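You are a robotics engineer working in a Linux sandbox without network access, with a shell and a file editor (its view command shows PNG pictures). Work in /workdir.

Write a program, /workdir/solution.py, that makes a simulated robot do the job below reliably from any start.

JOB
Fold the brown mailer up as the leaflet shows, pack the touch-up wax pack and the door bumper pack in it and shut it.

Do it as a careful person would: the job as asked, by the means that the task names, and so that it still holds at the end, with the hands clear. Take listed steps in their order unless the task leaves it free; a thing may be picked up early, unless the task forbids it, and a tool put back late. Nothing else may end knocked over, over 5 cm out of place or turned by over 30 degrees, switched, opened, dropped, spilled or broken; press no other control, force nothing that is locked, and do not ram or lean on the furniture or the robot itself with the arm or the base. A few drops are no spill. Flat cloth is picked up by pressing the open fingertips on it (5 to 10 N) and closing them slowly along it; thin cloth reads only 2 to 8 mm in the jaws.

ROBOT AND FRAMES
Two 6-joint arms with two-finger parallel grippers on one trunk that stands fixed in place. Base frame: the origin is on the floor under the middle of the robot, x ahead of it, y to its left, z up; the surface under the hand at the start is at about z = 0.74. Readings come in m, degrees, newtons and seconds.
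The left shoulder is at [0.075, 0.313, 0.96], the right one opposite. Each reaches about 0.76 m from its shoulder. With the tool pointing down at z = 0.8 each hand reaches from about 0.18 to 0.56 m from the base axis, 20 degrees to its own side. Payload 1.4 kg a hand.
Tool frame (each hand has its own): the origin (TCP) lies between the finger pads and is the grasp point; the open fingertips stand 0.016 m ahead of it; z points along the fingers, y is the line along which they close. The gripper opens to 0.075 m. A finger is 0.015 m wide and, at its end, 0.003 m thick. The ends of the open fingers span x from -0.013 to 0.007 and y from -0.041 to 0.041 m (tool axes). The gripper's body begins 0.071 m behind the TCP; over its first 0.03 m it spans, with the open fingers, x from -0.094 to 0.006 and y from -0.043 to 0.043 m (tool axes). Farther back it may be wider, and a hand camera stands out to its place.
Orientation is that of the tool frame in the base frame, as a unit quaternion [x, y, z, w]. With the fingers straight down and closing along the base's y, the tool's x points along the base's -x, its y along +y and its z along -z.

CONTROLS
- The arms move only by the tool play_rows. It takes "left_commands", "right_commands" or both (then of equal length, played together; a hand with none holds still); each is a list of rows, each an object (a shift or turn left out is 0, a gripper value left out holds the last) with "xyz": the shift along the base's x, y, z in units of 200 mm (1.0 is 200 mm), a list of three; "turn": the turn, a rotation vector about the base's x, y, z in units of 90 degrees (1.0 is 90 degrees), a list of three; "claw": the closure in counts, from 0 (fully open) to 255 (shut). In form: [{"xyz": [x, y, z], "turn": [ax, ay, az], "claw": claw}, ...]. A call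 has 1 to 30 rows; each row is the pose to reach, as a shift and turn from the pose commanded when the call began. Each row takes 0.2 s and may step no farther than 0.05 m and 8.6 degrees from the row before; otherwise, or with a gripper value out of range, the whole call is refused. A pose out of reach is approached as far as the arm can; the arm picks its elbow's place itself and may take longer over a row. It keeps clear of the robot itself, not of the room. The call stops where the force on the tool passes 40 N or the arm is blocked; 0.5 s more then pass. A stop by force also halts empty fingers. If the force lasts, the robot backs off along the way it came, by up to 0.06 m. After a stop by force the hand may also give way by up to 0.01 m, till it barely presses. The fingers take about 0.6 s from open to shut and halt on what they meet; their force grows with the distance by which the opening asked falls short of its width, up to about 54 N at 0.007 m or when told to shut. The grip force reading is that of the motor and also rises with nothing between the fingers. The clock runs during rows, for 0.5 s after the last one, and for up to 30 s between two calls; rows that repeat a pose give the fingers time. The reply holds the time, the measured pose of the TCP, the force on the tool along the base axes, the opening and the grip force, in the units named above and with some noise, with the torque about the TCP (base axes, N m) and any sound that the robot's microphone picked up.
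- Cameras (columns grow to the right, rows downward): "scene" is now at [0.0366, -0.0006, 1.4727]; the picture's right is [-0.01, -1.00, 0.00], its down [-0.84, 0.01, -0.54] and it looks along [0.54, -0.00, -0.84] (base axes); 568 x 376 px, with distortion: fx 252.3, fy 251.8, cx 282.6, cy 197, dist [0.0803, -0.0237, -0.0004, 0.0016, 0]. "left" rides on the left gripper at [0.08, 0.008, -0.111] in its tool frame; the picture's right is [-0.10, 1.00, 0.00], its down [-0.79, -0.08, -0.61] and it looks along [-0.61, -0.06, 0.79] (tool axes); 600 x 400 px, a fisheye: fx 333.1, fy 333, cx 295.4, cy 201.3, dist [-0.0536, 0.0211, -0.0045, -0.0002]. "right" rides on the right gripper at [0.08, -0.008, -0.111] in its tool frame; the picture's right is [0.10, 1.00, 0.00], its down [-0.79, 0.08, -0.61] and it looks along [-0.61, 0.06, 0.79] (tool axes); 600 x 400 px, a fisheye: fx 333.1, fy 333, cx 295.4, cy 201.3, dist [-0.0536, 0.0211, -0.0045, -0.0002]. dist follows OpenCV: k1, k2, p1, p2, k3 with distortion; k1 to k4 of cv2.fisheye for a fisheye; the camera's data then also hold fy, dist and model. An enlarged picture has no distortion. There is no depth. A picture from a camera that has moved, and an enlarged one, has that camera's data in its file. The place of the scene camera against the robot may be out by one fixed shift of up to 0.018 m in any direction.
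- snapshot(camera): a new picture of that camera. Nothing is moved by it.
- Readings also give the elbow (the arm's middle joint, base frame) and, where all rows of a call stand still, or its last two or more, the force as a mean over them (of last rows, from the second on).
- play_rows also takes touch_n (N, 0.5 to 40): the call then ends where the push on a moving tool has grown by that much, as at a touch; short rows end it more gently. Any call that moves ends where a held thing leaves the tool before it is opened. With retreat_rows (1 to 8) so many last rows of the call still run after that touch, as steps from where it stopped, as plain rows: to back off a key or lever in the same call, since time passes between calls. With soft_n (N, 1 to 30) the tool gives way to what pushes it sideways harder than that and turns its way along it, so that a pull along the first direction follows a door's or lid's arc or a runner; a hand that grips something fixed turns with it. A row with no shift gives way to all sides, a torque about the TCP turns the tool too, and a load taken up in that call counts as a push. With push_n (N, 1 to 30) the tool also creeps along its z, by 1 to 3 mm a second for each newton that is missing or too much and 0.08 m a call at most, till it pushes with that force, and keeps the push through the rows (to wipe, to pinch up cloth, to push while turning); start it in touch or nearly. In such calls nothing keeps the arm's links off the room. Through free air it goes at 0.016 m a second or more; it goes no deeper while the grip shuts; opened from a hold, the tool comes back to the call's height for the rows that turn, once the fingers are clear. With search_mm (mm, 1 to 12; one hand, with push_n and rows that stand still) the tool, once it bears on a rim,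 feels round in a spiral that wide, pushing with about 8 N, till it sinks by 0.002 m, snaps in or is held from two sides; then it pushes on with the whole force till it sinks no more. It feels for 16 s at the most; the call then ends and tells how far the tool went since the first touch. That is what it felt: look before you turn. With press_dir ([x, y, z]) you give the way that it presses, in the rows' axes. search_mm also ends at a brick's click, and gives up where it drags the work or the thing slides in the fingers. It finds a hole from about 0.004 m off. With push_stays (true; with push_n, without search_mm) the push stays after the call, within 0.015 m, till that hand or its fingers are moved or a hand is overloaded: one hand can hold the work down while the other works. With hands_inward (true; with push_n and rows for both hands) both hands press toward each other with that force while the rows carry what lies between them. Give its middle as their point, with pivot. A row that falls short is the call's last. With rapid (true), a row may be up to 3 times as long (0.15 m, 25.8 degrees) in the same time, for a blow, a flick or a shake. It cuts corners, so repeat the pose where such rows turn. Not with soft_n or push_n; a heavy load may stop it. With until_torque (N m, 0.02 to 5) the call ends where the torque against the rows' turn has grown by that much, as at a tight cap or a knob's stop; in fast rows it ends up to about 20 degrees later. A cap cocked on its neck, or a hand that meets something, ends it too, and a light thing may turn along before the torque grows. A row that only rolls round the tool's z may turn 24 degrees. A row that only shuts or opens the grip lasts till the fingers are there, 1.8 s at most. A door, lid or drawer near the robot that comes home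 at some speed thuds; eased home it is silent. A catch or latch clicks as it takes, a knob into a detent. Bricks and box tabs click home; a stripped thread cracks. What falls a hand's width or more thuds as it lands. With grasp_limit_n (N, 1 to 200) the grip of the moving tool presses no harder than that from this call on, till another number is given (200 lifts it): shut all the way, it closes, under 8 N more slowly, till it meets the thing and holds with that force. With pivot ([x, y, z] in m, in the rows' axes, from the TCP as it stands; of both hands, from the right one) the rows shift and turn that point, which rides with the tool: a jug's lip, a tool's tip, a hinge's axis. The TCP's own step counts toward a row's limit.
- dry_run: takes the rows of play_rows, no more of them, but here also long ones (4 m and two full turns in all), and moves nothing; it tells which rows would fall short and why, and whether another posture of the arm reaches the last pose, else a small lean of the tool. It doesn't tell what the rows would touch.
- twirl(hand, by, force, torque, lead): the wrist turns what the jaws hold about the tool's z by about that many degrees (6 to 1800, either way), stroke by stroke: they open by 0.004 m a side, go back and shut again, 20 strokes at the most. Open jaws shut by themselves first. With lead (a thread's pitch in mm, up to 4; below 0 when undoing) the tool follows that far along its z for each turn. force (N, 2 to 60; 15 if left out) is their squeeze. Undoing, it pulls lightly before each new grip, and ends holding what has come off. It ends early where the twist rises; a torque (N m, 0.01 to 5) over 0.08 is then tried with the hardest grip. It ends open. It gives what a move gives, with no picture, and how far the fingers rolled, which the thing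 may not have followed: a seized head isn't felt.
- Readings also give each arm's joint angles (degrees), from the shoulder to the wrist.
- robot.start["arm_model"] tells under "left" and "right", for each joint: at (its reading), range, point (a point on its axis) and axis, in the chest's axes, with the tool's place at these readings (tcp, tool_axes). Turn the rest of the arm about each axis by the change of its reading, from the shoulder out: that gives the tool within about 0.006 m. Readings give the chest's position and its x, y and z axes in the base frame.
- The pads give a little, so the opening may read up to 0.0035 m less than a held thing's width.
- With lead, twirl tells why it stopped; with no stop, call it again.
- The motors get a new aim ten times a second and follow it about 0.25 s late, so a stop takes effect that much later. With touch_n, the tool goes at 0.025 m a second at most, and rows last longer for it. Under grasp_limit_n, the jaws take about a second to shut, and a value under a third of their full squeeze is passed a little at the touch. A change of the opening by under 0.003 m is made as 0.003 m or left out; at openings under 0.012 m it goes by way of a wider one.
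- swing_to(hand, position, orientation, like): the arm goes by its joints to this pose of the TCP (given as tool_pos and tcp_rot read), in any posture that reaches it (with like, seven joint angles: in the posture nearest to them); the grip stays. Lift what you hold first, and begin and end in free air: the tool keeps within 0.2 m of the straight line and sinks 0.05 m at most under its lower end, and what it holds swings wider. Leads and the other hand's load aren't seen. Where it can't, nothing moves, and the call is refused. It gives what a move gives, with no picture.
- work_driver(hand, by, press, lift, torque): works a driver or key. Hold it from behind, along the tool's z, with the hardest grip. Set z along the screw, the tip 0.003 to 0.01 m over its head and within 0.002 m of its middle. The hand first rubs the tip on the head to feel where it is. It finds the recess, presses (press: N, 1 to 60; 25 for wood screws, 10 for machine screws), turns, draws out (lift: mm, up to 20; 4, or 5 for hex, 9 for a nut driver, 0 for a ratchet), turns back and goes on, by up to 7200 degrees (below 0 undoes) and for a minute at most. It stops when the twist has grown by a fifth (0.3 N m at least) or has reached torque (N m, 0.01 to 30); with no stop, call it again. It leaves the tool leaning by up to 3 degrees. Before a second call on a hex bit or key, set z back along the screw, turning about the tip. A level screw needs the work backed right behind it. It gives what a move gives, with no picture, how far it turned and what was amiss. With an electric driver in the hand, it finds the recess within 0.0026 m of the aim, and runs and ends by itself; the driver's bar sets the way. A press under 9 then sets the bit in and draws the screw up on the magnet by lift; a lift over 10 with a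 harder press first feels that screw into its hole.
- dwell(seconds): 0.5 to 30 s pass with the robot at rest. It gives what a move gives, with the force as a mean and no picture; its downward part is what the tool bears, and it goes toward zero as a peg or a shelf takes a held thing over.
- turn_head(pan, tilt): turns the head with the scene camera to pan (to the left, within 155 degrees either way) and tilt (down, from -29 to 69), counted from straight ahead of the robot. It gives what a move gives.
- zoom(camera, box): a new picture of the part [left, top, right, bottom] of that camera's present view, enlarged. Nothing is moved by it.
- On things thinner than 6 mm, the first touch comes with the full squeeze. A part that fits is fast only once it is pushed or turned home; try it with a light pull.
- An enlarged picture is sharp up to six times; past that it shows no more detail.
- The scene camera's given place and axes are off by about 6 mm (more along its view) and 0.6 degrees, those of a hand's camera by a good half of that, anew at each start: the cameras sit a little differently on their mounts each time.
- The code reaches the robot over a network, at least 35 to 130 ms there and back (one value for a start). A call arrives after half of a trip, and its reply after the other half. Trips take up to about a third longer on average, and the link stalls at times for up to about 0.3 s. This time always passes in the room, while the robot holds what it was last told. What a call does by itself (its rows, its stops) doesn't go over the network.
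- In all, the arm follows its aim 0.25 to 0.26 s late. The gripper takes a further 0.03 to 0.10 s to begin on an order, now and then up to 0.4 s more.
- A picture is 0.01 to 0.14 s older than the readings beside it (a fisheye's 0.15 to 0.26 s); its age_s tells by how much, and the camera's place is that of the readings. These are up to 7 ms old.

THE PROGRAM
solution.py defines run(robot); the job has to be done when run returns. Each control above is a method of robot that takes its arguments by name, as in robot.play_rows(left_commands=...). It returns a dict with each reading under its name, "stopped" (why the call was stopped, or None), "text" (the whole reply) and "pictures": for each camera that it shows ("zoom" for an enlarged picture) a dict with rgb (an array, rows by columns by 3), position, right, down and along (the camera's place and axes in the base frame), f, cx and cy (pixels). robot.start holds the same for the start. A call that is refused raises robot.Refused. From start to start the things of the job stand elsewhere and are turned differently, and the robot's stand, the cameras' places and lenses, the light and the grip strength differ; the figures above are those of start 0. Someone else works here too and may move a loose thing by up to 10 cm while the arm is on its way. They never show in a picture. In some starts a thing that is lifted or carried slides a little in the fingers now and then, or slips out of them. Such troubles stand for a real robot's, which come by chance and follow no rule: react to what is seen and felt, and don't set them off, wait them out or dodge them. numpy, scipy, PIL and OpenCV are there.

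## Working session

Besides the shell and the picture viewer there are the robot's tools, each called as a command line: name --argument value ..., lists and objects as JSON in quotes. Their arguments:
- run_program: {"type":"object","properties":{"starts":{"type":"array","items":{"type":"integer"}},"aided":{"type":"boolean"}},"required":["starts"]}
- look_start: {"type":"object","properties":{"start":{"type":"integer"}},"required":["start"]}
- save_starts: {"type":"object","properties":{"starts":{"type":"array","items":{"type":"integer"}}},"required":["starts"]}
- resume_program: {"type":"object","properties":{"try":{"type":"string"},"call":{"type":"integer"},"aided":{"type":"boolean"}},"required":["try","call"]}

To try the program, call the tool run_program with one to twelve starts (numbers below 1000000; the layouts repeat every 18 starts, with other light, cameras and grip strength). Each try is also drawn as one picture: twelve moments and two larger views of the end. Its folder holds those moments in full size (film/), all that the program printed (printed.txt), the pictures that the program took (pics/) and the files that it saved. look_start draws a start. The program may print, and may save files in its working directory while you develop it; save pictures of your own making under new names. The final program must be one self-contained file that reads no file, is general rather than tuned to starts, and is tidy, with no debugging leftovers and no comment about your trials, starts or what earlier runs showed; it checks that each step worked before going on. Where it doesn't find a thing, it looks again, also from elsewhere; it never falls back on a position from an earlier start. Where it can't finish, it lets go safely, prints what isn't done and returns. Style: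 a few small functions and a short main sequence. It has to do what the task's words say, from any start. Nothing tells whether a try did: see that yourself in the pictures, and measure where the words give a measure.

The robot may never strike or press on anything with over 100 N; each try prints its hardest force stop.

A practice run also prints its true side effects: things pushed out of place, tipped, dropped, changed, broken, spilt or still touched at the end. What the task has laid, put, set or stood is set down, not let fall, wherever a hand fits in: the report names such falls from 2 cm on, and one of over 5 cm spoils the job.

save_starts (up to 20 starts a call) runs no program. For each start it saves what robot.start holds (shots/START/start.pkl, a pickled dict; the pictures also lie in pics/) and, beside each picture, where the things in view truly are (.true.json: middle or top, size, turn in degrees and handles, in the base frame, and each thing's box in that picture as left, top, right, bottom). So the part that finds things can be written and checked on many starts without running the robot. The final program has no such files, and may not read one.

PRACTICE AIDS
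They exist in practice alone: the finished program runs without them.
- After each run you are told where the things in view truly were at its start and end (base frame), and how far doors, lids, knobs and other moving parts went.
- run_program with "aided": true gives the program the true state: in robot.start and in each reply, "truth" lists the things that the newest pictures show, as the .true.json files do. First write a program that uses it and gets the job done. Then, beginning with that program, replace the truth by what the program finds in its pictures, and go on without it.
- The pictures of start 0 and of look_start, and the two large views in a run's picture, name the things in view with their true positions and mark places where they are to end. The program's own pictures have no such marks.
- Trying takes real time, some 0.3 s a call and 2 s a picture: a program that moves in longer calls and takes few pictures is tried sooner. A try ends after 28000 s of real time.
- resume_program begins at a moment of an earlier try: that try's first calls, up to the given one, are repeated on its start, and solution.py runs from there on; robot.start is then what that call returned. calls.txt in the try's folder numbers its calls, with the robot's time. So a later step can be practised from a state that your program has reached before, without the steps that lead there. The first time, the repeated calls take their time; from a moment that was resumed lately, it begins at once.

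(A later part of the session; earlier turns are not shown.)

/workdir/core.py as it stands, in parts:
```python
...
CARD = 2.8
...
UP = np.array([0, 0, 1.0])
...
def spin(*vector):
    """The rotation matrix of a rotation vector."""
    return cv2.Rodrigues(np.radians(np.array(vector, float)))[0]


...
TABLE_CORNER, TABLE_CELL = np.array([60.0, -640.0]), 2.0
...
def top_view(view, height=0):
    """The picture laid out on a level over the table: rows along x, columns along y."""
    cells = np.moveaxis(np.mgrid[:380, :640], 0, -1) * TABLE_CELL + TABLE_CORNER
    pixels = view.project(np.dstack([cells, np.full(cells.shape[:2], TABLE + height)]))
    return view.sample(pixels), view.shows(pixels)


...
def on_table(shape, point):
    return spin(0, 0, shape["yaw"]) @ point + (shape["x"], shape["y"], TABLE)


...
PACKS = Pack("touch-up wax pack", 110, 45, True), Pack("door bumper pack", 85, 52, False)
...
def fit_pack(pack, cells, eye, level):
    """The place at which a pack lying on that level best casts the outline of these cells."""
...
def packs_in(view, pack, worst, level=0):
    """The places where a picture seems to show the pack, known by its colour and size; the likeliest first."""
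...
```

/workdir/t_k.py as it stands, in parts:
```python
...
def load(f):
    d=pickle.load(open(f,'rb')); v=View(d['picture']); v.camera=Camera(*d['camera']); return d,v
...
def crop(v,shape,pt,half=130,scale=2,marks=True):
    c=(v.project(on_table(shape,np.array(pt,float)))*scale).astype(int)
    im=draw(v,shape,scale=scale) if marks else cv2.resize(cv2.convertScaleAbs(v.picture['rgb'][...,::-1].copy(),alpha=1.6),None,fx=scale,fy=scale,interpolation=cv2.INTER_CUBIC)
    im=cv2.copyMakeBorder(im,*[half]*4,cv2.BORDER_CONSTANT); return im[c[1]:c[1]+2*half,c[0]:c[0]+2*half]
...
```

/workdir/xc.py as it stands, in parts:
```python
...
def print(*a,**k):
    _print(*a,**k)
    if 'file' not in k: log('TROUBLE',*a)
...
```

```bash
cd /workdir; cat t_k.py t_r.py t_u.py; ls runs/127_start59 | tail -40; ls runs/127_start68 runs/127_start68/pics | head -120; cat src/b_sight.py
```

```text
from t_r import *
import pickle
np.set_printoptions(precision=1,suppress=True,linewidth=220)
def load(f):
    d=pickle.load(open(f,'rb')); v=View(d['picture']); v.camera=Camera(*d['camera']); return d,v
def draw(v,shape,box=None,scale=2):
    im=v.picture['rgb'][...,::-1].copy(); im=cv2.convertScaleAbs(im,alpha=1.6); im=cv2.resize(im,None,fx=scale,fy=scale,interpolation=cv2.INTER_CUBIC)
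    m=placed_marks(shape,v.camera.origin); cols=[(0,255,0),(255,0,0),(0,0,255),(0,255,255),(255,0,255)]
    for p,h,k in zip(m.points,m.halves,m.kinds):
        if k<5:
            a,b=(v.project(np.array([p-h*.8,p+h*.8]))+.5)*scale-.5; cv2.line(im,tuple(map(int,a*16)),tuple(map(int,b*16)),cols[k],1,cv2.LINE_AA,4)
    return im
def crop(v,shape,pt,half=130,scale=2,marks=True):
    c=(v.project(on_table(shape,np.array(pt,float)))*scale).astype(int)
    im=draw(v,shape,scale=scale) if marks else cv2.resize(cv2.convertScaleAbs(v.picture['rgb'][...,::-1].copy(),alpha=1.6),None,fx=scale,fy=scale,interpolation=cv2.INTER_CUBIC)
    im=cv2.copyMakeBorder(im,*[half]*4,cv2.BORDER_CONSTANT); return im[c[1]:c[1]+2*half,c[0]:c[0]+2*half]
if __name__=='__main__':
    d,v0=load('runs/110_start22/sv_242.pkl'); print(v0.colours.shape)
    v=View(pic('runs/109_start22/pics/286_zoom.png')); v.camera=v0.camera
    ims=[]
    for view in v,v0:
        s=fit_shape(view,[{**d['before'],**o} for o in d['outcomes']],7,d['worked']); print({k:round(x) for k,x in s.items() if abs(x)>1})
        for n in d['worked']:
            sc=np.array([agreement(view,{**s,n:a})[0] for a in range(40,112,4)]); print(n,sc-sc.max())
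        ims+=[crop(view,s,(0,90,40),190,marks=False),crop(view,s,(0,90,40),190)]
    cv2.imwrite('tmp/a.png',np.hstack(ims))
import json,sys,glob,os
from core import *
import core
for n in 'show','log','peek': setattr(core,n,lambda *a,**k:None)
def pic(f):
    j=json.load(open(f.replace('.png','.json'))); j['rgb']=cv2.imread(f)[...,::-1].copy(); return j
if __name__=='__main__':
    a=cv2.imread('runs/108_start16/pics/007_zoom.png'); b=cv2.imread('runs/108_start16/pics/008_zoom.png'); print(a.shape,b.shape, open('runs/108_start16/pics/007_zoom.json').read()[:600])
    cv2.imwrite('tmp/a.png',np.hstack([cv2.resize(i,(640,424),interpolation=cv2.INTER_AREA) for i in (a,b)]))
from t_k import *
import glob,sys
rows=[]
for r in sys.argv[1:]:
    fs=sorted(glob.glob('runs/%s/sv_*.pkl'%r))
    ck=sorted(glob.glob('runs/%s/ck_*fold_wing_l.pkl'%r))[0]; n=int(ck.split('ck_')[1][:3])
    ims=[]
    for f in [f for f in fs if int(f[-7:-4])>=n-1][:6]:
        d,v=load(f); ims.append(crop(v,d['shape'],(0,0,30),150,1,False))
        out=[]
        for p in packs_in(v,PACKS[1],30,CARD+18):
            out.append(((p.middle-on_table(d['shape'],0*UP))@spin(0,0,d['shape']['yaw']),p.yaw,p.misfit))
        print(f,out)
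    rows.append(np.hstack(ims))
cv2.imwrite('tmp/a.png',np.vstack(rows))
ck_248_raise_side_r.pkl
ck_272_roll_side_r.pkl
ck_303_raise_side_l.pkl
ck_327_roll_side_l.pkl
ck_353_carry_box.pkl
ck_360_stow_pack_t.pkl
ck_378_stow_pack_t.pkl
ck_399_stow_pack_t.pkl
ck_420_stow_pack_t.pkl
ck_441_stow_pack_t.pkl
film
film.png
log.txt
pics
printed.txt
rec.pkl
solution.py
sv_051.pkl
sv_069.pkl
sv_078.pkl
sv_083.pkl
sv_109.pkl
sv_129.pkl
sv_135.pkl
sv_150.pkl
sv_155.pkl
sv_177.pkl
sv_184.pkl
sv_216.pkl
sv_248.pkl
sv_272.pkl
sv_303.pkl
sv_327.pkl
sv_353.pkl
sv_360.pkl
sv_377.pkl
sv_398.pkl
sv_419.pkl
sv_440.pkl
sv_461.pkl
runs/127_start68:
calls.txt
film
film.png
log.txt
pics
printed.txt
rec.pkl
solution.py
sv_053.pkl
sv_103.pkl
sv_153.pkl

runs/127_start68/pics:
000_left.json
000_left.png
000_right.json
000_right.png
000_scene.json
000_scene.png
005_scene.json
005_scene.png
006_zoom.json
006_zoom.png
007_zoom.json
007_zoom.png
009_left.json
009_left.png
012_left.json
012_left.png
014_left.json
014_left.png
016_left.json
016_left.png
018_left.json
018_left.png
021_left.json
021_left.png
023_left.json
023_left.png
025_left.json
025_left.png
028_left.json
028_left.png
030_left.json
030_left.png
034_right.json
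034_right.png
036_right.json
036_right.png
039_right.json
039_right.png
041_right.json
041_right.png
043_right.json
043_right.png
046_right.json
046_right.png
048_right.json
048_right.png
050_right.json
050_right.png
053_right.json
053_right.png
055_right.json
055_right.png
059_zoom.json
059_zoom.png
061_zoom.json
061_zoom.png
062_zoom.json
062_zoom.png
065_scene.json
065_scene.png
066_zoom.json
066_zoom.png
067_zoom.json
067_zoom.png
069_left.json
069_left.png
072_left.json
072_left.png
074_left.json
074_left.png
076_left.json
076_left.png
078_left.json
078_left.png
081_left.json
081_left.png
083_left.json
083_left.png
085_left.json
085_left.png
088_left.json
088_left.png
090_left.json
090_left.png
094_right.json
094_right.png
096_right.json
096_right.png
099_right.json
099_right.png
101_right.json
101_right.png
103_right.json
103_right.png
106_right.json
106_right.png
108_right.json
108_right.png
110_right.json
110_right.png
113_right.json
113_right.png
115_right.json
115_right.png
119_zoom.json
119_zoom.png


# ---------------------------------------------------------------- pictures

Camera = namedtuple("Camera", "origin axes")
WORTH = np.array([0.6, 1, 3, 1.5, 0.6, 0])


def shifted(camera, change, pivot):
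    """The camera shifted by change[:3] and turned by change[3:] about the pivot."""
    turn = spin(*change[3:])
    return Camera(pivot + turn @ (camera.origin - pivot) + change[:3], turn @ camera.axes)


class View:
    """A picture with its lens and the camera's place."""

    def __init__(self, picture):
        self.picture = picture
        self.camera = Camera(np.array(picture["position"]) * 1e3,
                             np.array([picture["right"], picture["down"], picture["along"]]).T)
        self.colours = cv2.GaussianBlur(np.log(picture["rgb"].astype(np.float32) + 8), (0, 0), 0.7)
        self.masks = np.zeros_like(self.colours[..., :2])

    def project(self, points, camera=None):
        camera, lens = camera or self.camera, self.picture
        x, y, z = np.moveaxis((points - camera.origin) @ camera.axes, -1, 0)
        k = lens.get("dist", np.zeros(5))
        if lens.get("model") == "fisheye":
            radius = np.hypot(x, y) + 1e-9
            angle = np.minimum(np.arctan2(radius, z), 1.4)
            gain = angle * np.polyval([k[3], k[2], k[1], k[0], 1], angle ** 2) / radius
            x, y = x * gain, y * gain
        else:
            x, y = x / z, y / z
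            square = x * x + y * y
            gain = np.polyval([k[4], k[1], k[0], 1], square) + 2 * (k[2] * y + k[3] * x)
            x, y = x * gain + k[3] * square, y * gain + k[2] * square
        return np.stack([lens["f"] * x + lens["cx"], lens.get("fy", lens["f"]) * y + lens["cy"]], -1)

    def sample(self, pixels, image=None):
        image = self.colours if image is None else image
        grid = pixels.reshape(-1, pixels.shape[-2], 2).astype(np.float32)
        values = cv2.remap(image, grid, None, cv2.INTER_LINEAR, borderMode=cv2.BORDER_REPLICATE)
        return values.reshape(pixels.shape[:-1] + image.shape[2:])

    def shows(self, pixels, margin=3):
        return ((pixels > margin) & (pixels < np.array(self.colours.shape[1::-1]) - 1 - margin)).all(-1)

    def mask_strangers(self, card_pixels):
        """Marks what is not brown: near something dark and grey (an arm), and grey at all."""
        soft = cv2.blur(self.colours, (3, 3))
        warmth, light = soft[..., 0] - soft[..., 2], soft[..., 1]
        card_warmth, card_light = self.sample(card_pixels[None], np.dstack([warmth, light]))[0].T
        brown = np.percentile(card_warmth, 70)
        grey = cv2.morphologyEx(np.uint8(warmth < 0.45 * brown), cv2.MORPH_OPEN, np.ones((9, 9)))
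        dark = cv2.dilate(grey & (light < np.median(card_light[card_warmth >= brown])), np.ones((7, 7)))
        self.masks = np.dstack([dark, grey]).astype(np.float32)


def cross_sections(view, marks, camera, reach):
    """For each mark: its pixel, its normal there, px per mm along that, and a strip of pixels across it."""
    points, halves, normals, _ = marks
    middle, start, end, beside = view.project(np.array([points, points - halves, points + halves, points + normals]), camera)
    along = 0.42 * (end - start)
    across = unit(along)[:, ::-1] * (1, -1)
    scale = (across * (beside - middle)).sum(1)
    across *= np.where(scale < 0, -1, 1)[:, None]
    strips = (middle[:, None, None] + along[:, None, None] * np.linspace(-1, 1, 10)[:, None, None]
              + across[:, None, None] * np.arange(-reach, reach + 1)[:, None])
    return middle, across, abs(scale), strips


def card_evidence(view, marks, camera, reach):
    """How clearly each mark of the card shows at each offset across it, and how clearly it could."""
    middle, across, scale, strips = cross_sections(view, marks, camera, reach + 10)
    samples, kinds = view.sample(strips), marks.kinds
    colours, (dark, grey) = samples.mean(1), np.moveaxis(view.sample(strips, view.masks).mean(1), -1, 0)
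    slope = gaussian_filter1d(colours, 0.8, axis=1, order=1)
    strength = np.hypot(slope.mean(-1), 1.5 * (slope[..., 0] - slope[..., 2])) / 0.04 * np.roll(grey < 0.3, 4, 1)
    ripple = gaussian_filter1d(np.diff(samples[..., 0], axis=1).std(1), 1, axis=1) / 0.12
    strength[kinds == FOLD] /= 1 + 4 * ripple[kinds == FOLD] ** 2
    light, apart = colours[kinds == FLUTES].mean(-1), round(1 + view.picture["f"] / 280)
    groove = np.minimum(np.roll(light, apart, 1), np.roll(light, -apart, 1)) - light
    strength[kinds == FLUTES] = np.maximum(groove, 0) / 0.35 + 0.7 * ripple[kinds == FLUTES]
    width = np.clip(np.where(kinds == SLOT, 2.4, 1.7) * scale, 1, 5)
    for size in 1, 1.4, 2, 2.8, 4, 5.6:
        lines = np.isin(kinds, (CREASE, SLOT)) & (abs(np.log(width / size)) <= 0.18)
        valley = gaussian_filter1d(colours[lines].mean(-1), size, axis=1, order=2, truncate=5) * size ** 2
        strength[lines] = np.maximum(valley, 0) / np.where(kinds == SLOT, 0.3, 0.025)[lines, None] * (grey[lines] < 0.9)
    length = np.linalg.norm(strips[:, 0, 0] - strips[:, -1, 0], axis=1)
    weight = np.minimum(1, length / 12) * np.clip(scale / 0.4, kinds >= FLUTES, 1) * WORTH[kinds]
    weight = weight[:, None] * view.shows(strips).all(1) * (dark < 0.05)
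    return middle, across, (strength ** 2 / (1 + strength ** 2) * weight)[:, 10:-10], weight[:, reach + 10]


def finger_evidence(view, marks, camera, reach):
    """How clearly the picture brightens outward across each mark of a finger's outline."""
    middle, across, _, strips = cross_sections(view, marks, camera, reach)
    slope = gaussian_filter1d(np.exp(view.sample(strips)[..., 0]).mean(1), 0.8, axis=1, order=1).clip(0) / 10
    return middle, across, slope / np.sqrt(1 + slope ** 2), np.ones(len(slope))


def nearest_peaks(evidence, tolerance):
    """The offset and weight of each row's best peak, favouring those within the tolerance of the middle."""
    reach = evidence.shape[1] // 2
    before, here, after = evidence[:, :-2], evidence[:, 1:-1], evidence[:, 2:]
    offsets = np.arange(1 - reach, reach)
    weights = here * (here >= before) * (here > after) * np.exp(-0.5 * (offsets / tolerance) ** 2)
    exact = offsets + np.clip((after - before) / (2 * (2 * here - before - after) + 1e-6), -0.5, 0.5)
    best = np.arange(len(here)), weights.argmax(1)
    return exact[best], weights[best]


def sensitivity(view, model, values, middle, across):
    """How far each mark moves across itself for a unit of each of the model's values."""
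    moved = [model(values + step) for step in np.eye(len(values)) * 0.01]
    return np.array([((view.project(marks.points, camera) - middle) * across).sum(1) for marks, camera in moved]).T / 0.01


def search(view, model, values, spread, reach, evidence_of=card_evidence):
    """Roughly the values, within the spread, with which model(values) = (marks, camera) meets the picture."""
    middle, across, evidence, _ = evidence_of(view, *model(values), reach)
    near = view.shows(middle, -40)
    slopes = sensitivity(view, model, values, middle, across)[near]
    evidence = (evidence - cv2.blur(evidence, (31, 1)))[near]
    random = np.random.default_rng(0)
    guesses = random.normal(size=(15000, len(values))) * spread
    for blur in 6, 5, 4, 3, 2.5, 2:
        offsets = np.clip(np.rint(guesses @ slopes.T).astype(int) + reach, 0, 2 * reach)
        scores = gaussian_filter1d(evidence, blur, axis=1)[np.arange(len(evidence)), offsets].sum(1)
        scores -= 0.15 * ((guesses / spread) ** 2).sum(1)
        best = guesses[np.argsort(-scores)[:100]]
        guesses = np.vstack([best, np.repeat(best, 30, 0) + random.normal(size=(3000, len(values))) * spread * blur / 20])
    return values + best[0]


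Fit = namedtuple("Fit", "values information support")


def refine(view, model, values, spread, evidence_of=card_evidence, tolerances=(5, 4, 3, 2, 2, 2), expected=None):
    """The exact values near the given ones, and how well each mark then shows."""
    prior, start = np.diag(1 / np.asarray(spread, float) ** 2), values if expected is None else expected
    for tolerance in tolerances:
        middle, across, evidence, _ = evidence_of(view, *model(values), int(2.5 * tolerance) + 1)
        offsets, weights = nearest_peaks(evidence, tolerance)
        slopes, step = sensitivity(view, model, values, middle, across), np.zeros(len(values))
        for _ in range(4):
            trust = weights / ((tolerance / 2) ** 2 + (offsets - slopes @ step) ** 2)
            information = slopes.T @ (slopes * trust[:, None]) + prior
            step = np.linalg.solve(information, slopes.T @ (trust * offsets) - prior @ (values - start))
        values = values + step
    return Fit(values, information, weights * np.exp(-offsets ** 2 / 2))
```

```bash
cd /workdir; cat > t_v.py <<'E'
from t_k import *
ims=[]
for n in 377,398:
    d,v=load('runs/127_start59/sv_%d.pkl'%n)
    ims.append(crop(v,d['shape'],(0,0,30),300,2,False))
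    print(packs_in(v,PACKS[0],40,CARD))
    colours,shown=top_view(v,CARD+9)
    r,g,b=np.moveaxis(colours,-1,0)
    t=np.maximum(g,b)-r
    print([(th,int((shown&(t>th)).sum()),int((shown&(t>th)&(g>b)).sum())) for th in (0,.05,.1,.15,.2,.3)])
cv2.imwrite('tmp/a.png',np.hstack(ims))
E
python3 t_v.py; grep -n -i "stow\|in the box\|seen" runs/127_start59/log.txt | head; python3 - <<'E'
import cv2,numpy as np
a=[cv2.imread('/workdir/runs/127_start68/pics/%s.png'%n) for n in ('006_zoom','007_zoom')]
print([i.shape for i in a])
cv2.imwrite('/workdir/tmp/b.png',np.hstack([cv2.resize(i,(852,564)) for i in a]))
E
```

```text
[]
[(0, 420, 420), (0.05, 335, 335), (0.1, 220, 220), (0.15, 105, 105), (0.2, 12, 12), (0.3, 0, 0)]
[]
[(0, 425, 425), (0.05, 333, 333), (0.1, 214, 214), (0.15, 113, 113), (0.2, 17, 17), (0.3, 0, 0)]
314:== 360_stow_pack_t
332:== 378_stow_pack_t
349:TROUBLE stow_pack: the touch-up wax pack is not to be seen
354:== 399_stow_pack_t
371:TROUBLE stow_pack: the touch-up wax pack is not to be seen
376:== 420_stow_pack_t
393:TROUBLE stow_pack: the touch-up wax pack is not to be seen
398:== 441_stow_pack_t
415:TROUBLE stow_pack: the touch-up wax pack is not to be seen
420:GAVE UP the touch-up wax pack is not in the box
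[(377, 568, 3), (377, 568, 3)]
```

View /workdir/tmp/a.png

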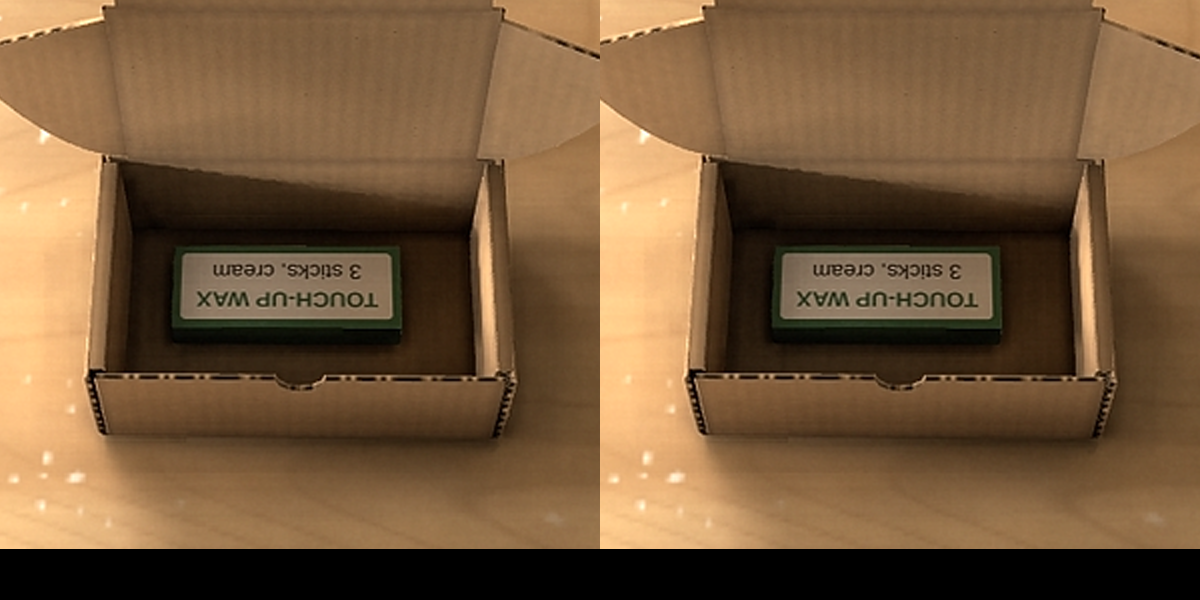

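View /workdir/tmp/b.png

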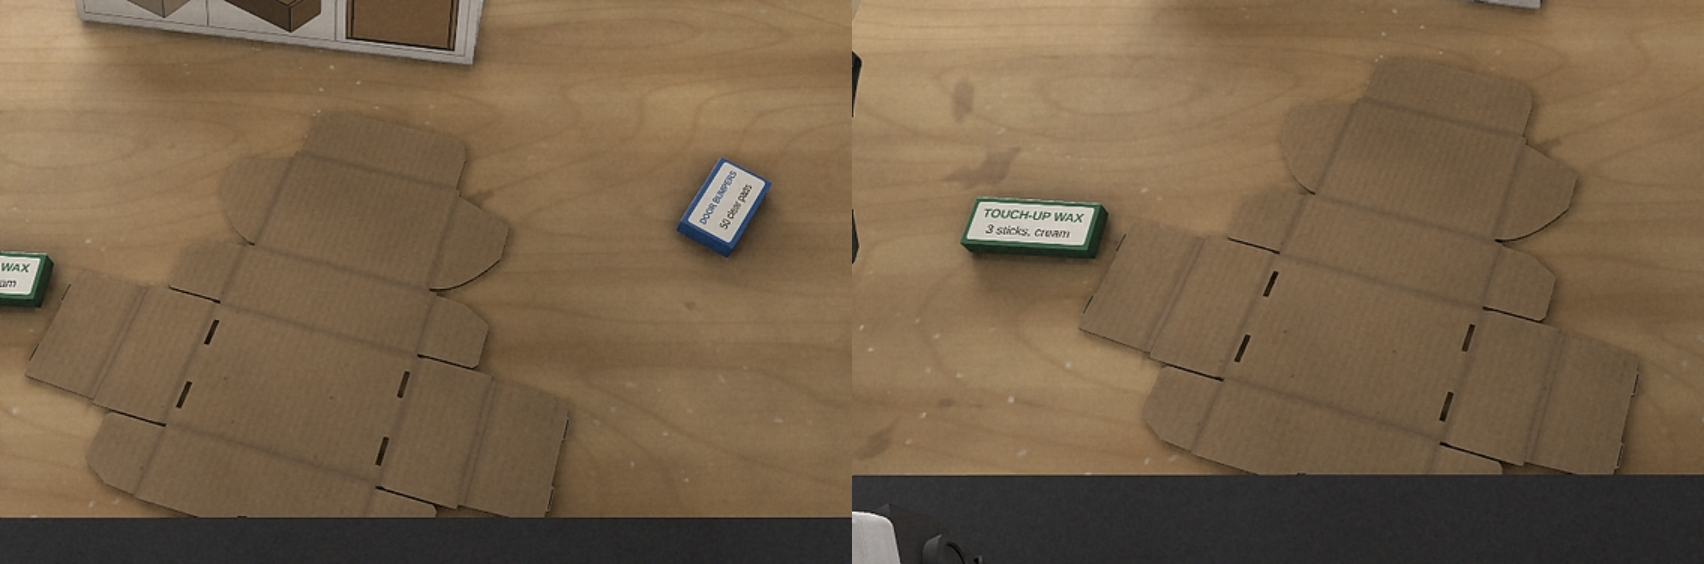

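```bash
cd /workdir; cat > t_w.py <<'E'
from t_k import *
import glob,re
from multiprocessing import Pool
def tints(v,level):
    colours,shown=top_view(v,level+9); r,g,b=np.moveaxis(colours,-1,0)
    return colours,shown,np.maximum(g,b)-r,g>b
def fits(v,pack,level,th):
    colours,shown,t,gr=tints(v,level)
    tinted=shown&(t>th)&(gr==pack.green)
    count,blobs=cv2.connectedComponents(cv2.dilate(np.uint8(tinted),np.ones((5,5))))
    patches=[np.argwhere(tinted&(blobs==b))*TABLE_CELL+TABLE_CORNER for b in range(1,count)]
    return sorted([fit_pack(pack,c,v.camera.origin,level) for c in patches if len(c)>60],key=lambda f:f.misfit)
def job(a):
    f,layer=a
    d,v=load(f); level=CARD+18*layer; pack=PACKS[layer]
    colours,shown,t,gr=tints(v,level)
    s='%s %s med %.2f '%(f[5:],pack.name[:4],np.median(t[shown]))
    for th in .2,.1,0,-.1:
        fs=fits(v,pack,level,th)
        if fs:
            u=(fs[0].middle-on_table(d['shape'],0*UP))@spin(0,0,d['shape']['yaw']); s+='| %4.0f %4.0f m%4.1f n%d '%(u[0],u[1],fs[0].misfit,len(fs))
        else: s+='|        none        '
    return s
jobs=[]
for r in sorted(glob.glob('runs/127_*')+glob.glob('runs/115_*')):
    svs=sorted(glob.glob(r+'/sv_*.pkl'))
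    cks=sorted(glob.glob(r+'/ck_*'))
    for layer,k in enumerate('td'):
        c=[i for i,x in enumerate(cks) if 'stow_pack_'+k in x]
        if not c: continue
        n=int(cks[c[-1]].split('ck_')[1][:3])
        f=[x for x in svs if int(x[-7:-4])>n]
        if f: jobs.append((f[0],layer))
with Pool(4) as p:
    for s in p.map(job,jobs): print(s)
E
nproc; python3 t_w.py
```

```text
2
115_start40/sv_360.pkl touc med -0.16 |   10    7 m 4.3 n1 |    9    6 m 3.1 n1 |    9    7 m 2.2 n1 |    8    7 m 1.1 n2 
115_start40/sv_379.pkl door med -0.16 |    7  -10 m 1.7 n1 |    7  -10 m 1.5 n1 |    7  -11 m 1.2 n1 |    7  -11 m 1.2 n1 
115_start43/sv_375.pkl touc med -0.20 |    8    6 m 4.6 n1 |    7    6 m 2.9 n1 |    7    7 m 2.3 n1 |    6    7 m 1.3 n1 
115_start43/sv_394.pkl door med -0.20 |    8   -9 m 1.4 n1 |    8   -9 m 1.1 n1 |    8   -9 m 0.9 n1 |    8   -9 m 0.9 n1 
115_start44/sv_364.pkl touc med -0.24 |    8    7 m 5.5 n1 |    7    7 m 3.9 n1 |    7    7 m 3.1 n1 |    7    7 m 1.9 n1 
115_start44/sv_384.pkl door med -0.24 |    7   -6 m 2.0 n1 |    6   -6 m 1.5 n1 |    6   -6 m 1.3 n1 |    7   -6 m 1.0 n1 
115_start45/sv_383.pkl touc med -0.20 |    8    7 m 4.9 n1 |    7    7 m 3.6 n1 |    7    7 m 2.6 n1 |    6    7 m 1.4 n2 
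115_start45/sv_402.pkl door med -0.20 |    6  -10 m 1.5 n1 |    6  -10 m 1.4 n1 |    6  -11 m 1.0 n1 |    5  -11 m 1.3 n1 
115_start46/sv_373.pkl touc med -0.23 |    7    7 m 4.9 n1 |    7    8 m 3.9 n1 |    6    8 m 2.1 n1 |    5    8 m 1.2 n1 
115_start46/sv_392.pkl door med -0.23 |    2   -7 m 2.1 n1 |    2   -7 m 1.5 n1 |    2   -7 m 1.4 n1 |    2   -8 m 1.3 n1 
115_start47/sv_370.pkl touc med -0.20 |   -9    4 m16.5 n1 |    6    6 m 3.9 n1 |    5    7 m 2.2 n1 |    5    7 m 1.9 n2 
115_start47/sv_389.pkl door med -0.19 |    7  -10 m 2.2 n1 |    7  -10 m 1.8 n1 |    7  -10 m 1.3 n1 |    7  -10 m 1.4 n1 
115_start49/sv_383.pkl touc med -0.19 |    6    8 m 4.3 n1 |    6    8 m 3.3 n1 |    6    8 m 2.3 n1 |    5    8 m 1.4 n2 
115_start49/sv_402.pkl door med -0.19 |    8  -10 m 2.2 n1 |    8  -10 m 1.4 n1 |    8  -10 m 1.4 n1 |    8  -10 m 1.4 n1 
115_start51/sv_368.pkl touc med -0.28 |   -6    5 m16.0 n1 |    8    8 m 5.2 n1 |    8    7 m 3.8 n1 |    7    8 m 3.2 n1 
115_start51/sv_387.pkl door med -0.28 |    6   -7 m 2.6 n1 |    6   -7 m 2.1 n1 |    5   -7 m 1.7 n1 |    5   -7 m 1.5 n1 
115_start52/sv_373.pkl touc med -0.22 |    9    6 m 5.3 n1 |    7    5 m 3.4 n1 |    6    6 m 2.4 n1 |    6    6 m 1.4 n2 
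115_start52/sv_392.pkl door med -0.21 |    7   -7 m 1.7 n1 |    7   -7 m 1.4 n1 |    6   -7 m 1.1 n1 |    6   -7 m 1.0 n1 
115_start53/sv_344.pkl touc med -0.21 |    7    7 m 5.3 n1 |    7    7 m 4.1 n1 |    6    7 m 3.0 n1 |    6    6 m 1.9 n2 
115_start53/sv_363.pkl door med -0.21 |    7   -8 m 2.7 n1 |    7   -8 m 1.9 n1 |    7   -8 m 1.7 n1 |    7   -8 m 1.6 n1 
115_start54/sv_365.pkl touc med -0.16 |   11    7 m 4.8 n1 |    9    6 m 3.2 n1 |    9    7 m 2.3 n1 |    8    7 m 1.0 n2 
115_start54/sv_384.pkl door med -0.16 |    6   -8 m 1.6 n1 |    5   -8 m 1.5 n1 |    5   -8 m 1.0 n1 |    6   -8 m 0.7 n1 
115_start56/sv_417.pkl touc med -0.21 |    8    5 m 5.4 n1 |    8    5 m 4.1 n1 |    7    5 m 2.7 n1 |    7    6 m 1.9 n2 
115_start56/sv_436.pkl door med -0.21 |    6   -8 m 1.7 n1 |    6   -8 m 1.6 n1 |    6   -8 m 1.6 n1 |    6   -8 m 1.5 n1 
127_start57/sv_387.pkl touc med -0.14 |   16    5 m 3.5 n1 |   16    5 m 2.4 n1 |   19    8 m 2.1 n1 |   26   17 m11.9 n2 
127_start57/sv_406.pkl door med -0.14 |   14   -9 m 1.3 n1 |   15   -9 m 1.2 n1 |   14   -9 m 1.4 n1 |   14   -9 m 1.4 n1 
127_start59/sv_461.pkl touc med -0.26 |        none        |    6    7 m12.0 n1 |   14    7 m 3.2 n1 |   14    7 m 2.2 n3 
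127_start60/sv_368.pkl touc med -0.23 |   11    7 m 5.3 n1 |   11    7 m 3.9 n1 |   10    7 m 2.7 n1 |   10    7 m 1.8 n1 
127_start60/sv_403.pkl door med -0.23 |   12   -8 m 2.1 n1 |   12   -8 m 2.0 n1 |   12   -8 m 1.5 n1 |   13   -8 m 1.3 n1 
127_start61/sv_358.pkl touc med -0.25 |    9    3 m10.3 n1 |   14    7 m 3.5 n1 |   13    7 m 2.8 n1 |   13    7 m 1.9 n1 
127_start61/sv_377.pkl door med -0.24 |   13   -8 m 2.1 n1 |   13   -8 m 1.8 n1 |   13   -8 m 1.6 n1 |   13   -8 m 1.5 n1 
127_start63/sv_362.pkl touc med -0.16 |   15    6 m 4.0 n1 |   14    6 m 2.8 n1 |   14    6 m 1.7 n1 |   15    7 m 1.4 n2 
127_start63/sv_381.pkl door med -0.16 |   13  -12 m 1.7 n1 |   13  -11 m 1.5 n1 |   13  -11 m 1.2 n1 |   13  -11 m 1.1 n1 
127_start64/sv_373.pkl touc med -0.25 |   15   10 m 5.1 n1 |   14   10 m 3.6 n1 |   13   11 m 2.6 n1 |   13   11 m 1.6 n1 
127_start64/sv_392.pkl door med -0.25 |   12   -8 m 1.9 n1 |   12   -7 m 1.6 n1 |   12   -7 m 1.6 n1 |   12   -8 m 1.1 n1 
127_start66/sv_405.pkl touc med -0.08 |   13    7 m 2.4 n1 |   13    7 m 1.5 n1 |   13    8 m 0.7 n3 |  309  232 m 7.6 n4 
127_start66/sv_425.pkl door med -0.08 |   11   -5 m 0.6 n1 |   11   -3 m 3.6 n1 |   11   -1 m 4.9 n2 |   11   -1 m 4.9 n2 
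127_start69/sv_368.pkl touc med -0.24 |   14    8 m 6.5 n1 |   14    9 m 3.1 n1 |   13   10 m 2.2 n1 |   13   10 m 1.5 n1 
127_start69/sv_387.pkl door med -0.24 |   13   -7 m 2.1 n1 |   13   -7 m 1.8 n1 |   13   -7 m 1.5 n1 |   13   -7 m 1.3 n1 
127_start71/sv_353.pkl touc med -0.21 |   13    6 m 4.7 n1 |   12    6 m 2.9 n1 |   12    6 m 2.2 n1 |   12    6 m 1.4 n1 
127_start71/sv_372.pkl door med -0.21 |   13   -8 m 1.8 n1 |   13   -8 m 1.7 n1 |   13   -8 m 1.2 n1 |   13   -8 m 1.2 n1 
127_start72/sv_381.pkl touc med -0.23 |   11    3 m 9.4 n1 |   15    6 m 3.9 n1 |   14    6 m 2.5 n1 |   14    7 m 1.7 n1 
127_start72/sv_400.pkl door med -0.23 |   12   -5 m 1.9 n1 |   12   -5 m 1.5 n1 |   12   -5 m 1.2 n1 |   12   -5 m 1.2 n1 
127_start73/sv_372.pkl touc med -0.19 |    8    4 m10.5 n1 |   14    8 m 3.4 n1 |   13    9 m 2.5 n1 |   13    9 m 1.7 n2 
127_start73/sv_391.pkl door med -0.18 |   12   -4 m 1.8 n1 |   12   -4 m 1.5 n1 |   12   -5 m 1.2 n1 |   12   -4 m 1.2 n1 
```

```bash
cd /workdir; ls shots | tr '\n' ' '; ls runs | sed 's/_start.*//' | uniq -c | tail -30; cat runs/127_start68/log.txt | head -20; cat src/a_model.py
```

```text
0 1 10 11 12 13 14 15 16 17 2 3 4 5 6 7 8 9       1 098
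      1 099
      7 100
      1 101
      1 102
      1 103
      1 104
      1 105
      1 106
      9 107
     11 108
     12 109
      3 110
      1 111
      1 112
      1 113
      1 114
     12 115
      1 116
      1 117
      1 118
      1 119
      1 120
      1 121
      1 122
      1 123
      1 124
      1 125
      1 126
     12 127
53 SV 388 112 71  ag -0.17
103 SV 396 104 70  ag -0.18
153 SV 392 111 70  ag -0.18
GAVE UP the flat mailer is not to be made out
"""Folds a flat mailer into a box, packs it and shuts it.

Lengths are in mm, angles in degrees and forces in N. The mailer's own frame has its origin on the table under
the middle of the box floor, u toward the lid, v to the left and h upward.
"""
import re
from collections import namedtuple
from contextlib import suppress
from copy import copy
from itertools import product

import cv2
import numpy as np
from scipy.ndimage import gaussian_filter1d, maximum_filter1d
from scipy.spatial.transform import Rotation

TABLE = 740.0
CARD = 2.8
SIDES = {"left": 1, "right": -1}
UP = np.array([0, 0, 1.0])


class Trouble(Exception):
    """A step could not be done."""


def unit(vectors):
    vectors = np.asarray(vectors, float)
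    return vectors / (np.linalg.norm(vectors, axis=-1, keepdims=True) + 1e-12)


def spin(*vector):
    """The rotation matrix of a rotation vector."""
    return cv2.Rodrigues(np.radians(np.array(vector, float)))[0]


def turn_between(before, after):
    return Rotation.from_matrix(after @ before.T).as_rotvec(degrees=True)


def sin(angle):
    return np.sin(np.radians(angle))


def cos(angle):
    return np.cos(np.radians(angle))


# ---------------------------------------------------------------- the mailer's shape

Panel = namedtuple("Panel", "parent hinge outward outline")
Marks = namedtuple("Marks", "points halves normals kinds")
EDGE, CREASE, SLOT, FLUTES, FOLD, HIDDEN = range(6)


def blank_panels():
    """The panels of the flat blank, each creased onto its parent."""
    def strip(near, far, half):
        return [(near, -half), (far, -half), (far, half), (near, half)]

    def panel(parent, hinge, outward, outline):
        return Panel(parent, np.array([*hinge, 0.0]), np.array([*outward, 0.0]), np.array(outline, float))

    tuck = [(228.6, 77.3), (263.2, 77.3), (274.2, 74.4), (282.3, 66.3), (285.2, 55.3)]
    ear = np.array([(59.7, 90.2), (59.7, 138.3), (63.7, 142.3), (101.3, 142.3), (115.8, 117.8), (117.3, 90.2)])
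    wing = [(122, 82.3), (123.3, 90.8), (129, 102.6), (144.9, 119.5), (167.5, 135.7), (203.5, 135.7), (222, 82.3)]
    panels = {
        "floor": panel(None, (0, 0), (1, 0), strip(-56.6, 56.6, 93.2)),
        "front wall": panel("floor", (-56.6, 0), (-1, 0), strip(-119, -56.6, 90.2)),
        "back wall": panel("floor", (56.6, 0), (1, 0), strip(56.6, 119.3, 90.2)),
        "lid": panel("back wall", (119.3, 0), (1, 0), strip(119.3, 228.6, 82.3)),
        "tuck flap": panel("lid", (228.6, 0), (1, 0), tuck + [(u, -v) for u, v in tuck[::-1]]),
    }
    for side, sign in SIDES.items():
        for name, parent, outline in (
                ("front ear", "front wall", ear * (-1, 1)),
                ("back ear", "back wall", ear),
                ("lid wing", "lid", wing),
                ("outer wall", "floor", [(-57.8, 93.2), (-57.8, 156.4), (57.8, 156.4), (57.8, 93.2)]),
                ("wall top", f"{side} outer wall", [(-53.8, 156.4), (-53.5, 163.2), (53.5, 163.2), (53.8, 156.4)]),
                ("inner wall", f"{side} wall top", [(-53.5, 163.2), (-50.8, 223.8), (50.8, 223.8), (53.5, 163.2)])):
            outline = np.array(outline) * (1, sign)
            panels[f"{side} {name}"] = panel(parent, (0, outline[0, 1]), (0, sign), outline)
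    return panels


PANELS = blank_panels()


def crease_at(name, point):
    """The panel whose crease runs through this point of a panel's outline, if any."""
    for other, (parent, hinge, outward, outline) in PANELS.items():
        if parent and name in (other, parent) and abs((point - hinge[:2]) @ outward[:2]) < 0.1:
            ends = outline[abs((outline - hinge[:2]) @ outward[:2]) < 0.1] @ outward[[1, 0]]
            if ends.min() <= point @ outward[[1, 0]] <= ends.max():
                return other
    return None


def blank_marks():
    """Short straight pieces of the cut edges, creases and slots, and the panel that each lies on."""
    lines = [("floor", np.array((18, 86.7)) * (u, v), np.array((41, 86.7)) * (u, v), SLOT)
             for u in (1, -1) for v in (1, -1)]
    for name, panel in PANELS.items():
        lines += [(name, a, b, EDGE) for a, b in zip(panel.outline, np.roll(panel.outline, -1, 0))]
    rows = []
    for name, a, b, kind in lines:
        length = np.linalg.norm(b - a)
        count = int(np.ceil(length / 20))
        normal = unit(b - a)[::-1] * (1, -1)
        normal *= np.sign(normal @ (a - PANELS[name].outline.mean(0)))
        for point in a + np.outer(np.arange(count) + 0.5, b - a) / count:
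            crease = crease_at(name, point)
            tab = abs(point[1]) > 223 and 12 < abs(point[0]) < 38
            notch = point[0] < -118 and abs(point[1]) < 14
            if crease in (None, name) and not tab and not notch and length > 4:
                rows.append(([*PANELS].index(name), [*point, 0], [*(b - a) / count / 2, 0], [*normal, 0], CREASE if crease else kind))
    owners, *columns = map(np.array, zip(*rows))
    return owners, Marks(*columns)


OWNERS, MARKS = blank_marks()


def panel_frames(shape):
    """Axes and origin of each panel for a shape: the mailer's x, y and yaw and the angles of its creases."""
    frames = {"floor": (spin(0, 0, shape["yaw"]), np.array([shape["x"], shape["y"], TABLE + CARD / 2]))}
    for name, (parent, hinge, outward, _) in PANELS.items():
        if parent:
            axes, origin = frames[parent]
            folded = axes @ spin(*np.array([outward[1], -outward[0], 0]) * shape[name])
            frames[name] = folded, origin + (axes - folded) @ hinge
    return frames


def hidden_points(frames, points, eye):
    """Which of the points lie behind a panel, seen from the eye."""
    hidden = np.zeros(len(points), bool)
    for name, (axes, origin) in frames.items():
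        local, seer, corners = (points - origin) @ axes, (eye - origin) @ axes, PANELS[name].outline
        crossing = local + (seer - local) * local[:, 2:] / (local[:, 2:] - seer[2])
        sides, rays = np.roll(corners, -1, 0) - corners, crossing[:, None, :2] - corners
        turns = sides[:, 0] * rays[..., 1] - sides[:, 1] * rays[..., 0]
        hidden |= (local[:, 2] * np.sign(seer[2]) < -CARD) & ((turns > 0).all(1) | (turns < 0).all(1))
    return hidden


def placed_marks(shape, eye, kinds=None):
    """The marks in the base frame, and what kind of line each one is for the eye, unless that is given."""
    frames = panel_frames(shape)
    axes, origins = (np.array(column)[OWNERS] for column in zip(*frames.values()))
    points, halves, normals = (np.einsum("nij,nj->ni", axes, column) for column in MARKS[:3])
    points, faces = points + origins, axes[:, :, 2]
    if kinds is None:
        inside = {name: (eye - origin) @ turn[:, 2] > 0 for name, (turn, origin) in frames.items()}
        folds = np.array([CREASE if shape[name] < 25 or inside[name] and inside[panel.parent] else FOLD
                          for name, panel in PANELS.items()])
        head_on = (MARKS.kinds == EDGE) & ((unit(eye - points) * normals).sum(1) > 0.65)
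        kinds = np.select([hidden_points(frames, points, eye), MARKS.kinds == CREASE, head_on], [HIDDEN, folds[OWNERS], FLUTES], MARKS.kinds)
    facing = np.select([kinds == FLUTES, kinds == FOLD], [0, -1], np.sign(((eye - points) * faces).sum(1)))
    return Marks(points + (faces * facing[:, None] + 0.7 * normals * (kinds == FOLD)[:, None]) * CARD / 2, halves, normals, kinds)
```

```bash
cd /workdir; cat src/dev.py; cat runs/127_start61/calls.txt | sed -n '55,75p;335,365p' | cut -c1-170
```

```text
# ================================================================ DEV
import pickle, base64, traceback, time
SHORT={'front wall':'F','back wall':'B','left front ear':'lfe','right front ear':'rfe','left back ear':'lbe','right back ear':'rbe','left outer wall':'lo','left wall top':'lt','left inner wall':'li','right outer wall':'ro','right wall top':'rt','right inner wall':'ri','lid':'L','left lid wing':'lw','right lid wing':'rw','tuck flap':'T'}
FINE=()
LOG=open('log.txt','w'); REC=[]; PICS=[]
def fmt(x,n=0):
    if isinstance(x,(np.ndarray,list,tuple)): return ' '.join(fmt(v,n) for v in x)
    if isinstance(x,(float,np.floating)): return '%.*f'%(n,x)
    return str(x)
def log(*a,n=1): print(*[fmt(x,n) for x in a],file=LOG,flush=True)
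_call=Rig.call
def call(rig,name,**k):
    r=_call(rig,name,**k); rig.n=getattr(rig,'n',0)+1
    extra=[l for l in r['text'].split('\n') if l.strip() and not l.startswith(('left_','right_','time','chest','head','taken')) and 'joints allow' not in l and 'its own' not in l and 'stops so far' not in l]
    if r['stopped'] or extra: log(rig.n,name,r['stopped'],str(extra)[-260:])
    if r.get('truth') and r.get('pictures'): rig.truth={t['name']:t for t in r['truth']}
    if name in('play_rows','dwell'):
        rig.last={k:v for k,v in r.items() if k not in('text','truth','pictures')}
        REC.append(dict(n=rig.n,r=rig.last,arms={a.side:dict(q=a.joints,aim=a.aim,drift=a.drift,cmd=tuple(a.command)[:2],goal=tuple(a.goal)) for a in rig.arms if a.side+'_commands' in k}))
    return r
Rig.call=call
def true_shape(rig):
    T=getattr(rig,'truth',{}); m=T.get('brown mailer'); s={k:T['brown mailer '+k]['now'] for k in SHORT if 'brown mailer '+k in T}
    if m: s.update(x=m['centre'][0]*1e3,y=m['centre'][1]*1e3,yaw=(m['yaw']+270)%360-180,tilt=m['tilt'],z=m['centre'][2]*1e3)
    def slope(*names):
        for n in names:
            t=T.get('brown mailer '+n)
            if t and m:
                a=np.array(t['axis'])*(1 if n.startswith('left') else -1)*(-1 if 'front' in n else 1); u=spin(0,0,s['yaw'])@(-1 if 'front' in n else 1,0,0)
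                return float(np.degrees(np.arctan2(a[2],a@u)))
    for k,names in ('back wall',('left back ear','right back ear')),('front wall',('left front ear','right front ear')):
        if k not in s and slope(*names) is not None: s[k]=slope(*names)
    w=slope('left lid wing','right lid wing')
    if 'lid' not in s and w is not None and 'back wall' in s: s['lid']=(w-s['back wall']+90)%360-90
    return s
def tlog(rig,tag=''):
    s=true_shape(rig)
    log(rig.n,tag,'TRUE',[s.get(k,'?') for k in('x','y','yaw')],'tilt %s z %s'%(s['tilt'],s['z']) if s.get('tilt') or s.get('z',0)>742.5 else '',' '.join(('%s=%.1f' if v in FINE else '%s=%.0f')%(v,s[k]) for k,v in SHORT.items() if abs(s.get(k,0))>=1),n=0)
def peek(rig,tag='',at=(0,0,30),half=130):
    c=rig.goal(np.array(at,float),DOWN).tip
    v=scene_view(rig,[c+(0,half,0),c-(0,half,0)],0); tlog(rig,tag); PICS.append((rig.n,tag,dict(rig.shape),true_shape(rig),tuple(v.camera))); return v
def show(rig,arm,tag=''):
    Y=spin(0,0,rig.shape['yaw']); t,R=arm.true_pose()
    log(rig.n,tag,arm.side[0],'tip',fmt(rig.place_of(arm),1),'err',fmt((t-arm.goal.tip)@Y,1),'rot',fmt(turn_between(arm.goal.axes,R)@Y,1),'F',fmt(np.array(rig.last[arm.side+'_force'])@Y),'w',fmt(arm.width,1),'g%.0f'%arm.squeeze)
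def follow(rig):
    """take the mailer's pose from the truth, as a change since calibration"""
    s=true_shape(rig); a,b=rig.anchor; d=b['yaw']-a['yaw']; p=spin(0,0,d)@[s['x']-a['x'],s['y']-a['y'],0]
    rig.shape.update(x=b['x']+p[0],y=b['y']+p[1],yaw=s['yaw']+d)
def save(rig,name):
    d={k:v for k,v in rig.__dict__.items() if k!='robot'}
    o=rig.overview; d['overview']=({k:v for k,v in o.picture.items() if k!='rgb'},o.colours.shape,tuple(o.camera))
    d['arms']=[{**a.__dict__,'mount':tuple(a.mount),'goal':tuple(a.goal),'command':tuple(a.command)} for a in rig.arms]; del d['left'],d['right']
    pickle.dump(d,open('ck_%s.pkl'%name,'wb')); log('==',name)
def load(robot,blob):
    d=pickle.loads(base64.b64decode(blob)); rig=Rig.__new__(Rig); rig.clicks=0; rig.__dict__.update(d); rig.robot=robot; arms=[]
    for s in d['arms']:
        a=Arm.__new__(Arm); a.__dict__.update(s); a.goal=Goal(*s['goal']); a.jaws=s.get('jaws',30); a.adrift=s.get('adrift',True); a.tilt=s.get('tilt',0); a.command=Goal(*s['command']); a.mount=Camera(*s.get('mount',(0,0))); arms.append(a)
    rig.arms=rig.left,rig.right=tuple(arms); p,sh,cam=d['overview']
    rig.overview=View({**p,'rgb':np.zeros(sh,np.uint8)}); rig.overview.camera=Camera(*cam)
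    for s in SIDES: rig.shape.setdefault(s+' tabs',rig.shape[s+' inner wall']>95)
    return rig
def run(robot):
    near=sorted((abs(pickle.loads(base64.b64decode(b))['last']['time']-robot.start.get('time',0)),b) for b in CHECKPOINTS)
    rig=load(robot,near[0][1]) if near and robot.start.get('time',1)>0.5 else Rig(robot)
    if near: log('time gap',near[0][0],'time' in robot.start)
    try: experiment(rig)
    except Exception: log(traceback.format_exc()[-700:])
    pickle.dump((REC,PICS),open('rec.pkl','wb'))
55 66.8 s zoom
56 67.0 s zoom
57 70.0 s play_rows
58 70.1 s snapshot
59 72.8 s play_rows
60 74.2 s play_rows
61 75.6 s play_rows
62 79.0 s play_rows
63 80.0 s play_rows
64 83.2 s play_rows
65 85.1 s play_rows
66 86.5 s play_rows
67 88.3 s play_rows
68 90.1 s play_rows
69 90.2 s zoom
70 90.5 s zoom
71 90.6 s zoom
72 90.7 s zoom
73 93.8 s play_rows
74 100.5 s play_rows
75 101.7 s play_rows
335 771.3 s play_rows
336 773.4 s play_rows
337 776.2 s play_rows
338 778.6 s play_rows
339 781.6 s play_rows
340 785.8 s play_rows
341 786.0 s zoom
342 786.5 s zoom
343 786.6 s zoom
344 790.0 s play_rows
345 790.1 s snapshot
346 792.8 s play_rows
347 794.2 s play_rows
348 795.6 s play_rows
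349 799.6 s play_rows
350 800.6 s play_rows
351 803.6 s play_rows
352 807.3 s play_rows
353 811.5 s play_rows
354 812.9 s play_rows
355 816.0 s play_rows
356 818.0 s play_rows
357 822.1 s play_rows
358 822.2 s zoom
359 822.4 s zoom
360 822.5 s zoom
361 822.6 s zoom
362 822.8 s zoom
363 824.6 s play_rows
364 824.7 s snapshot
365 827.3 s play_rows
```

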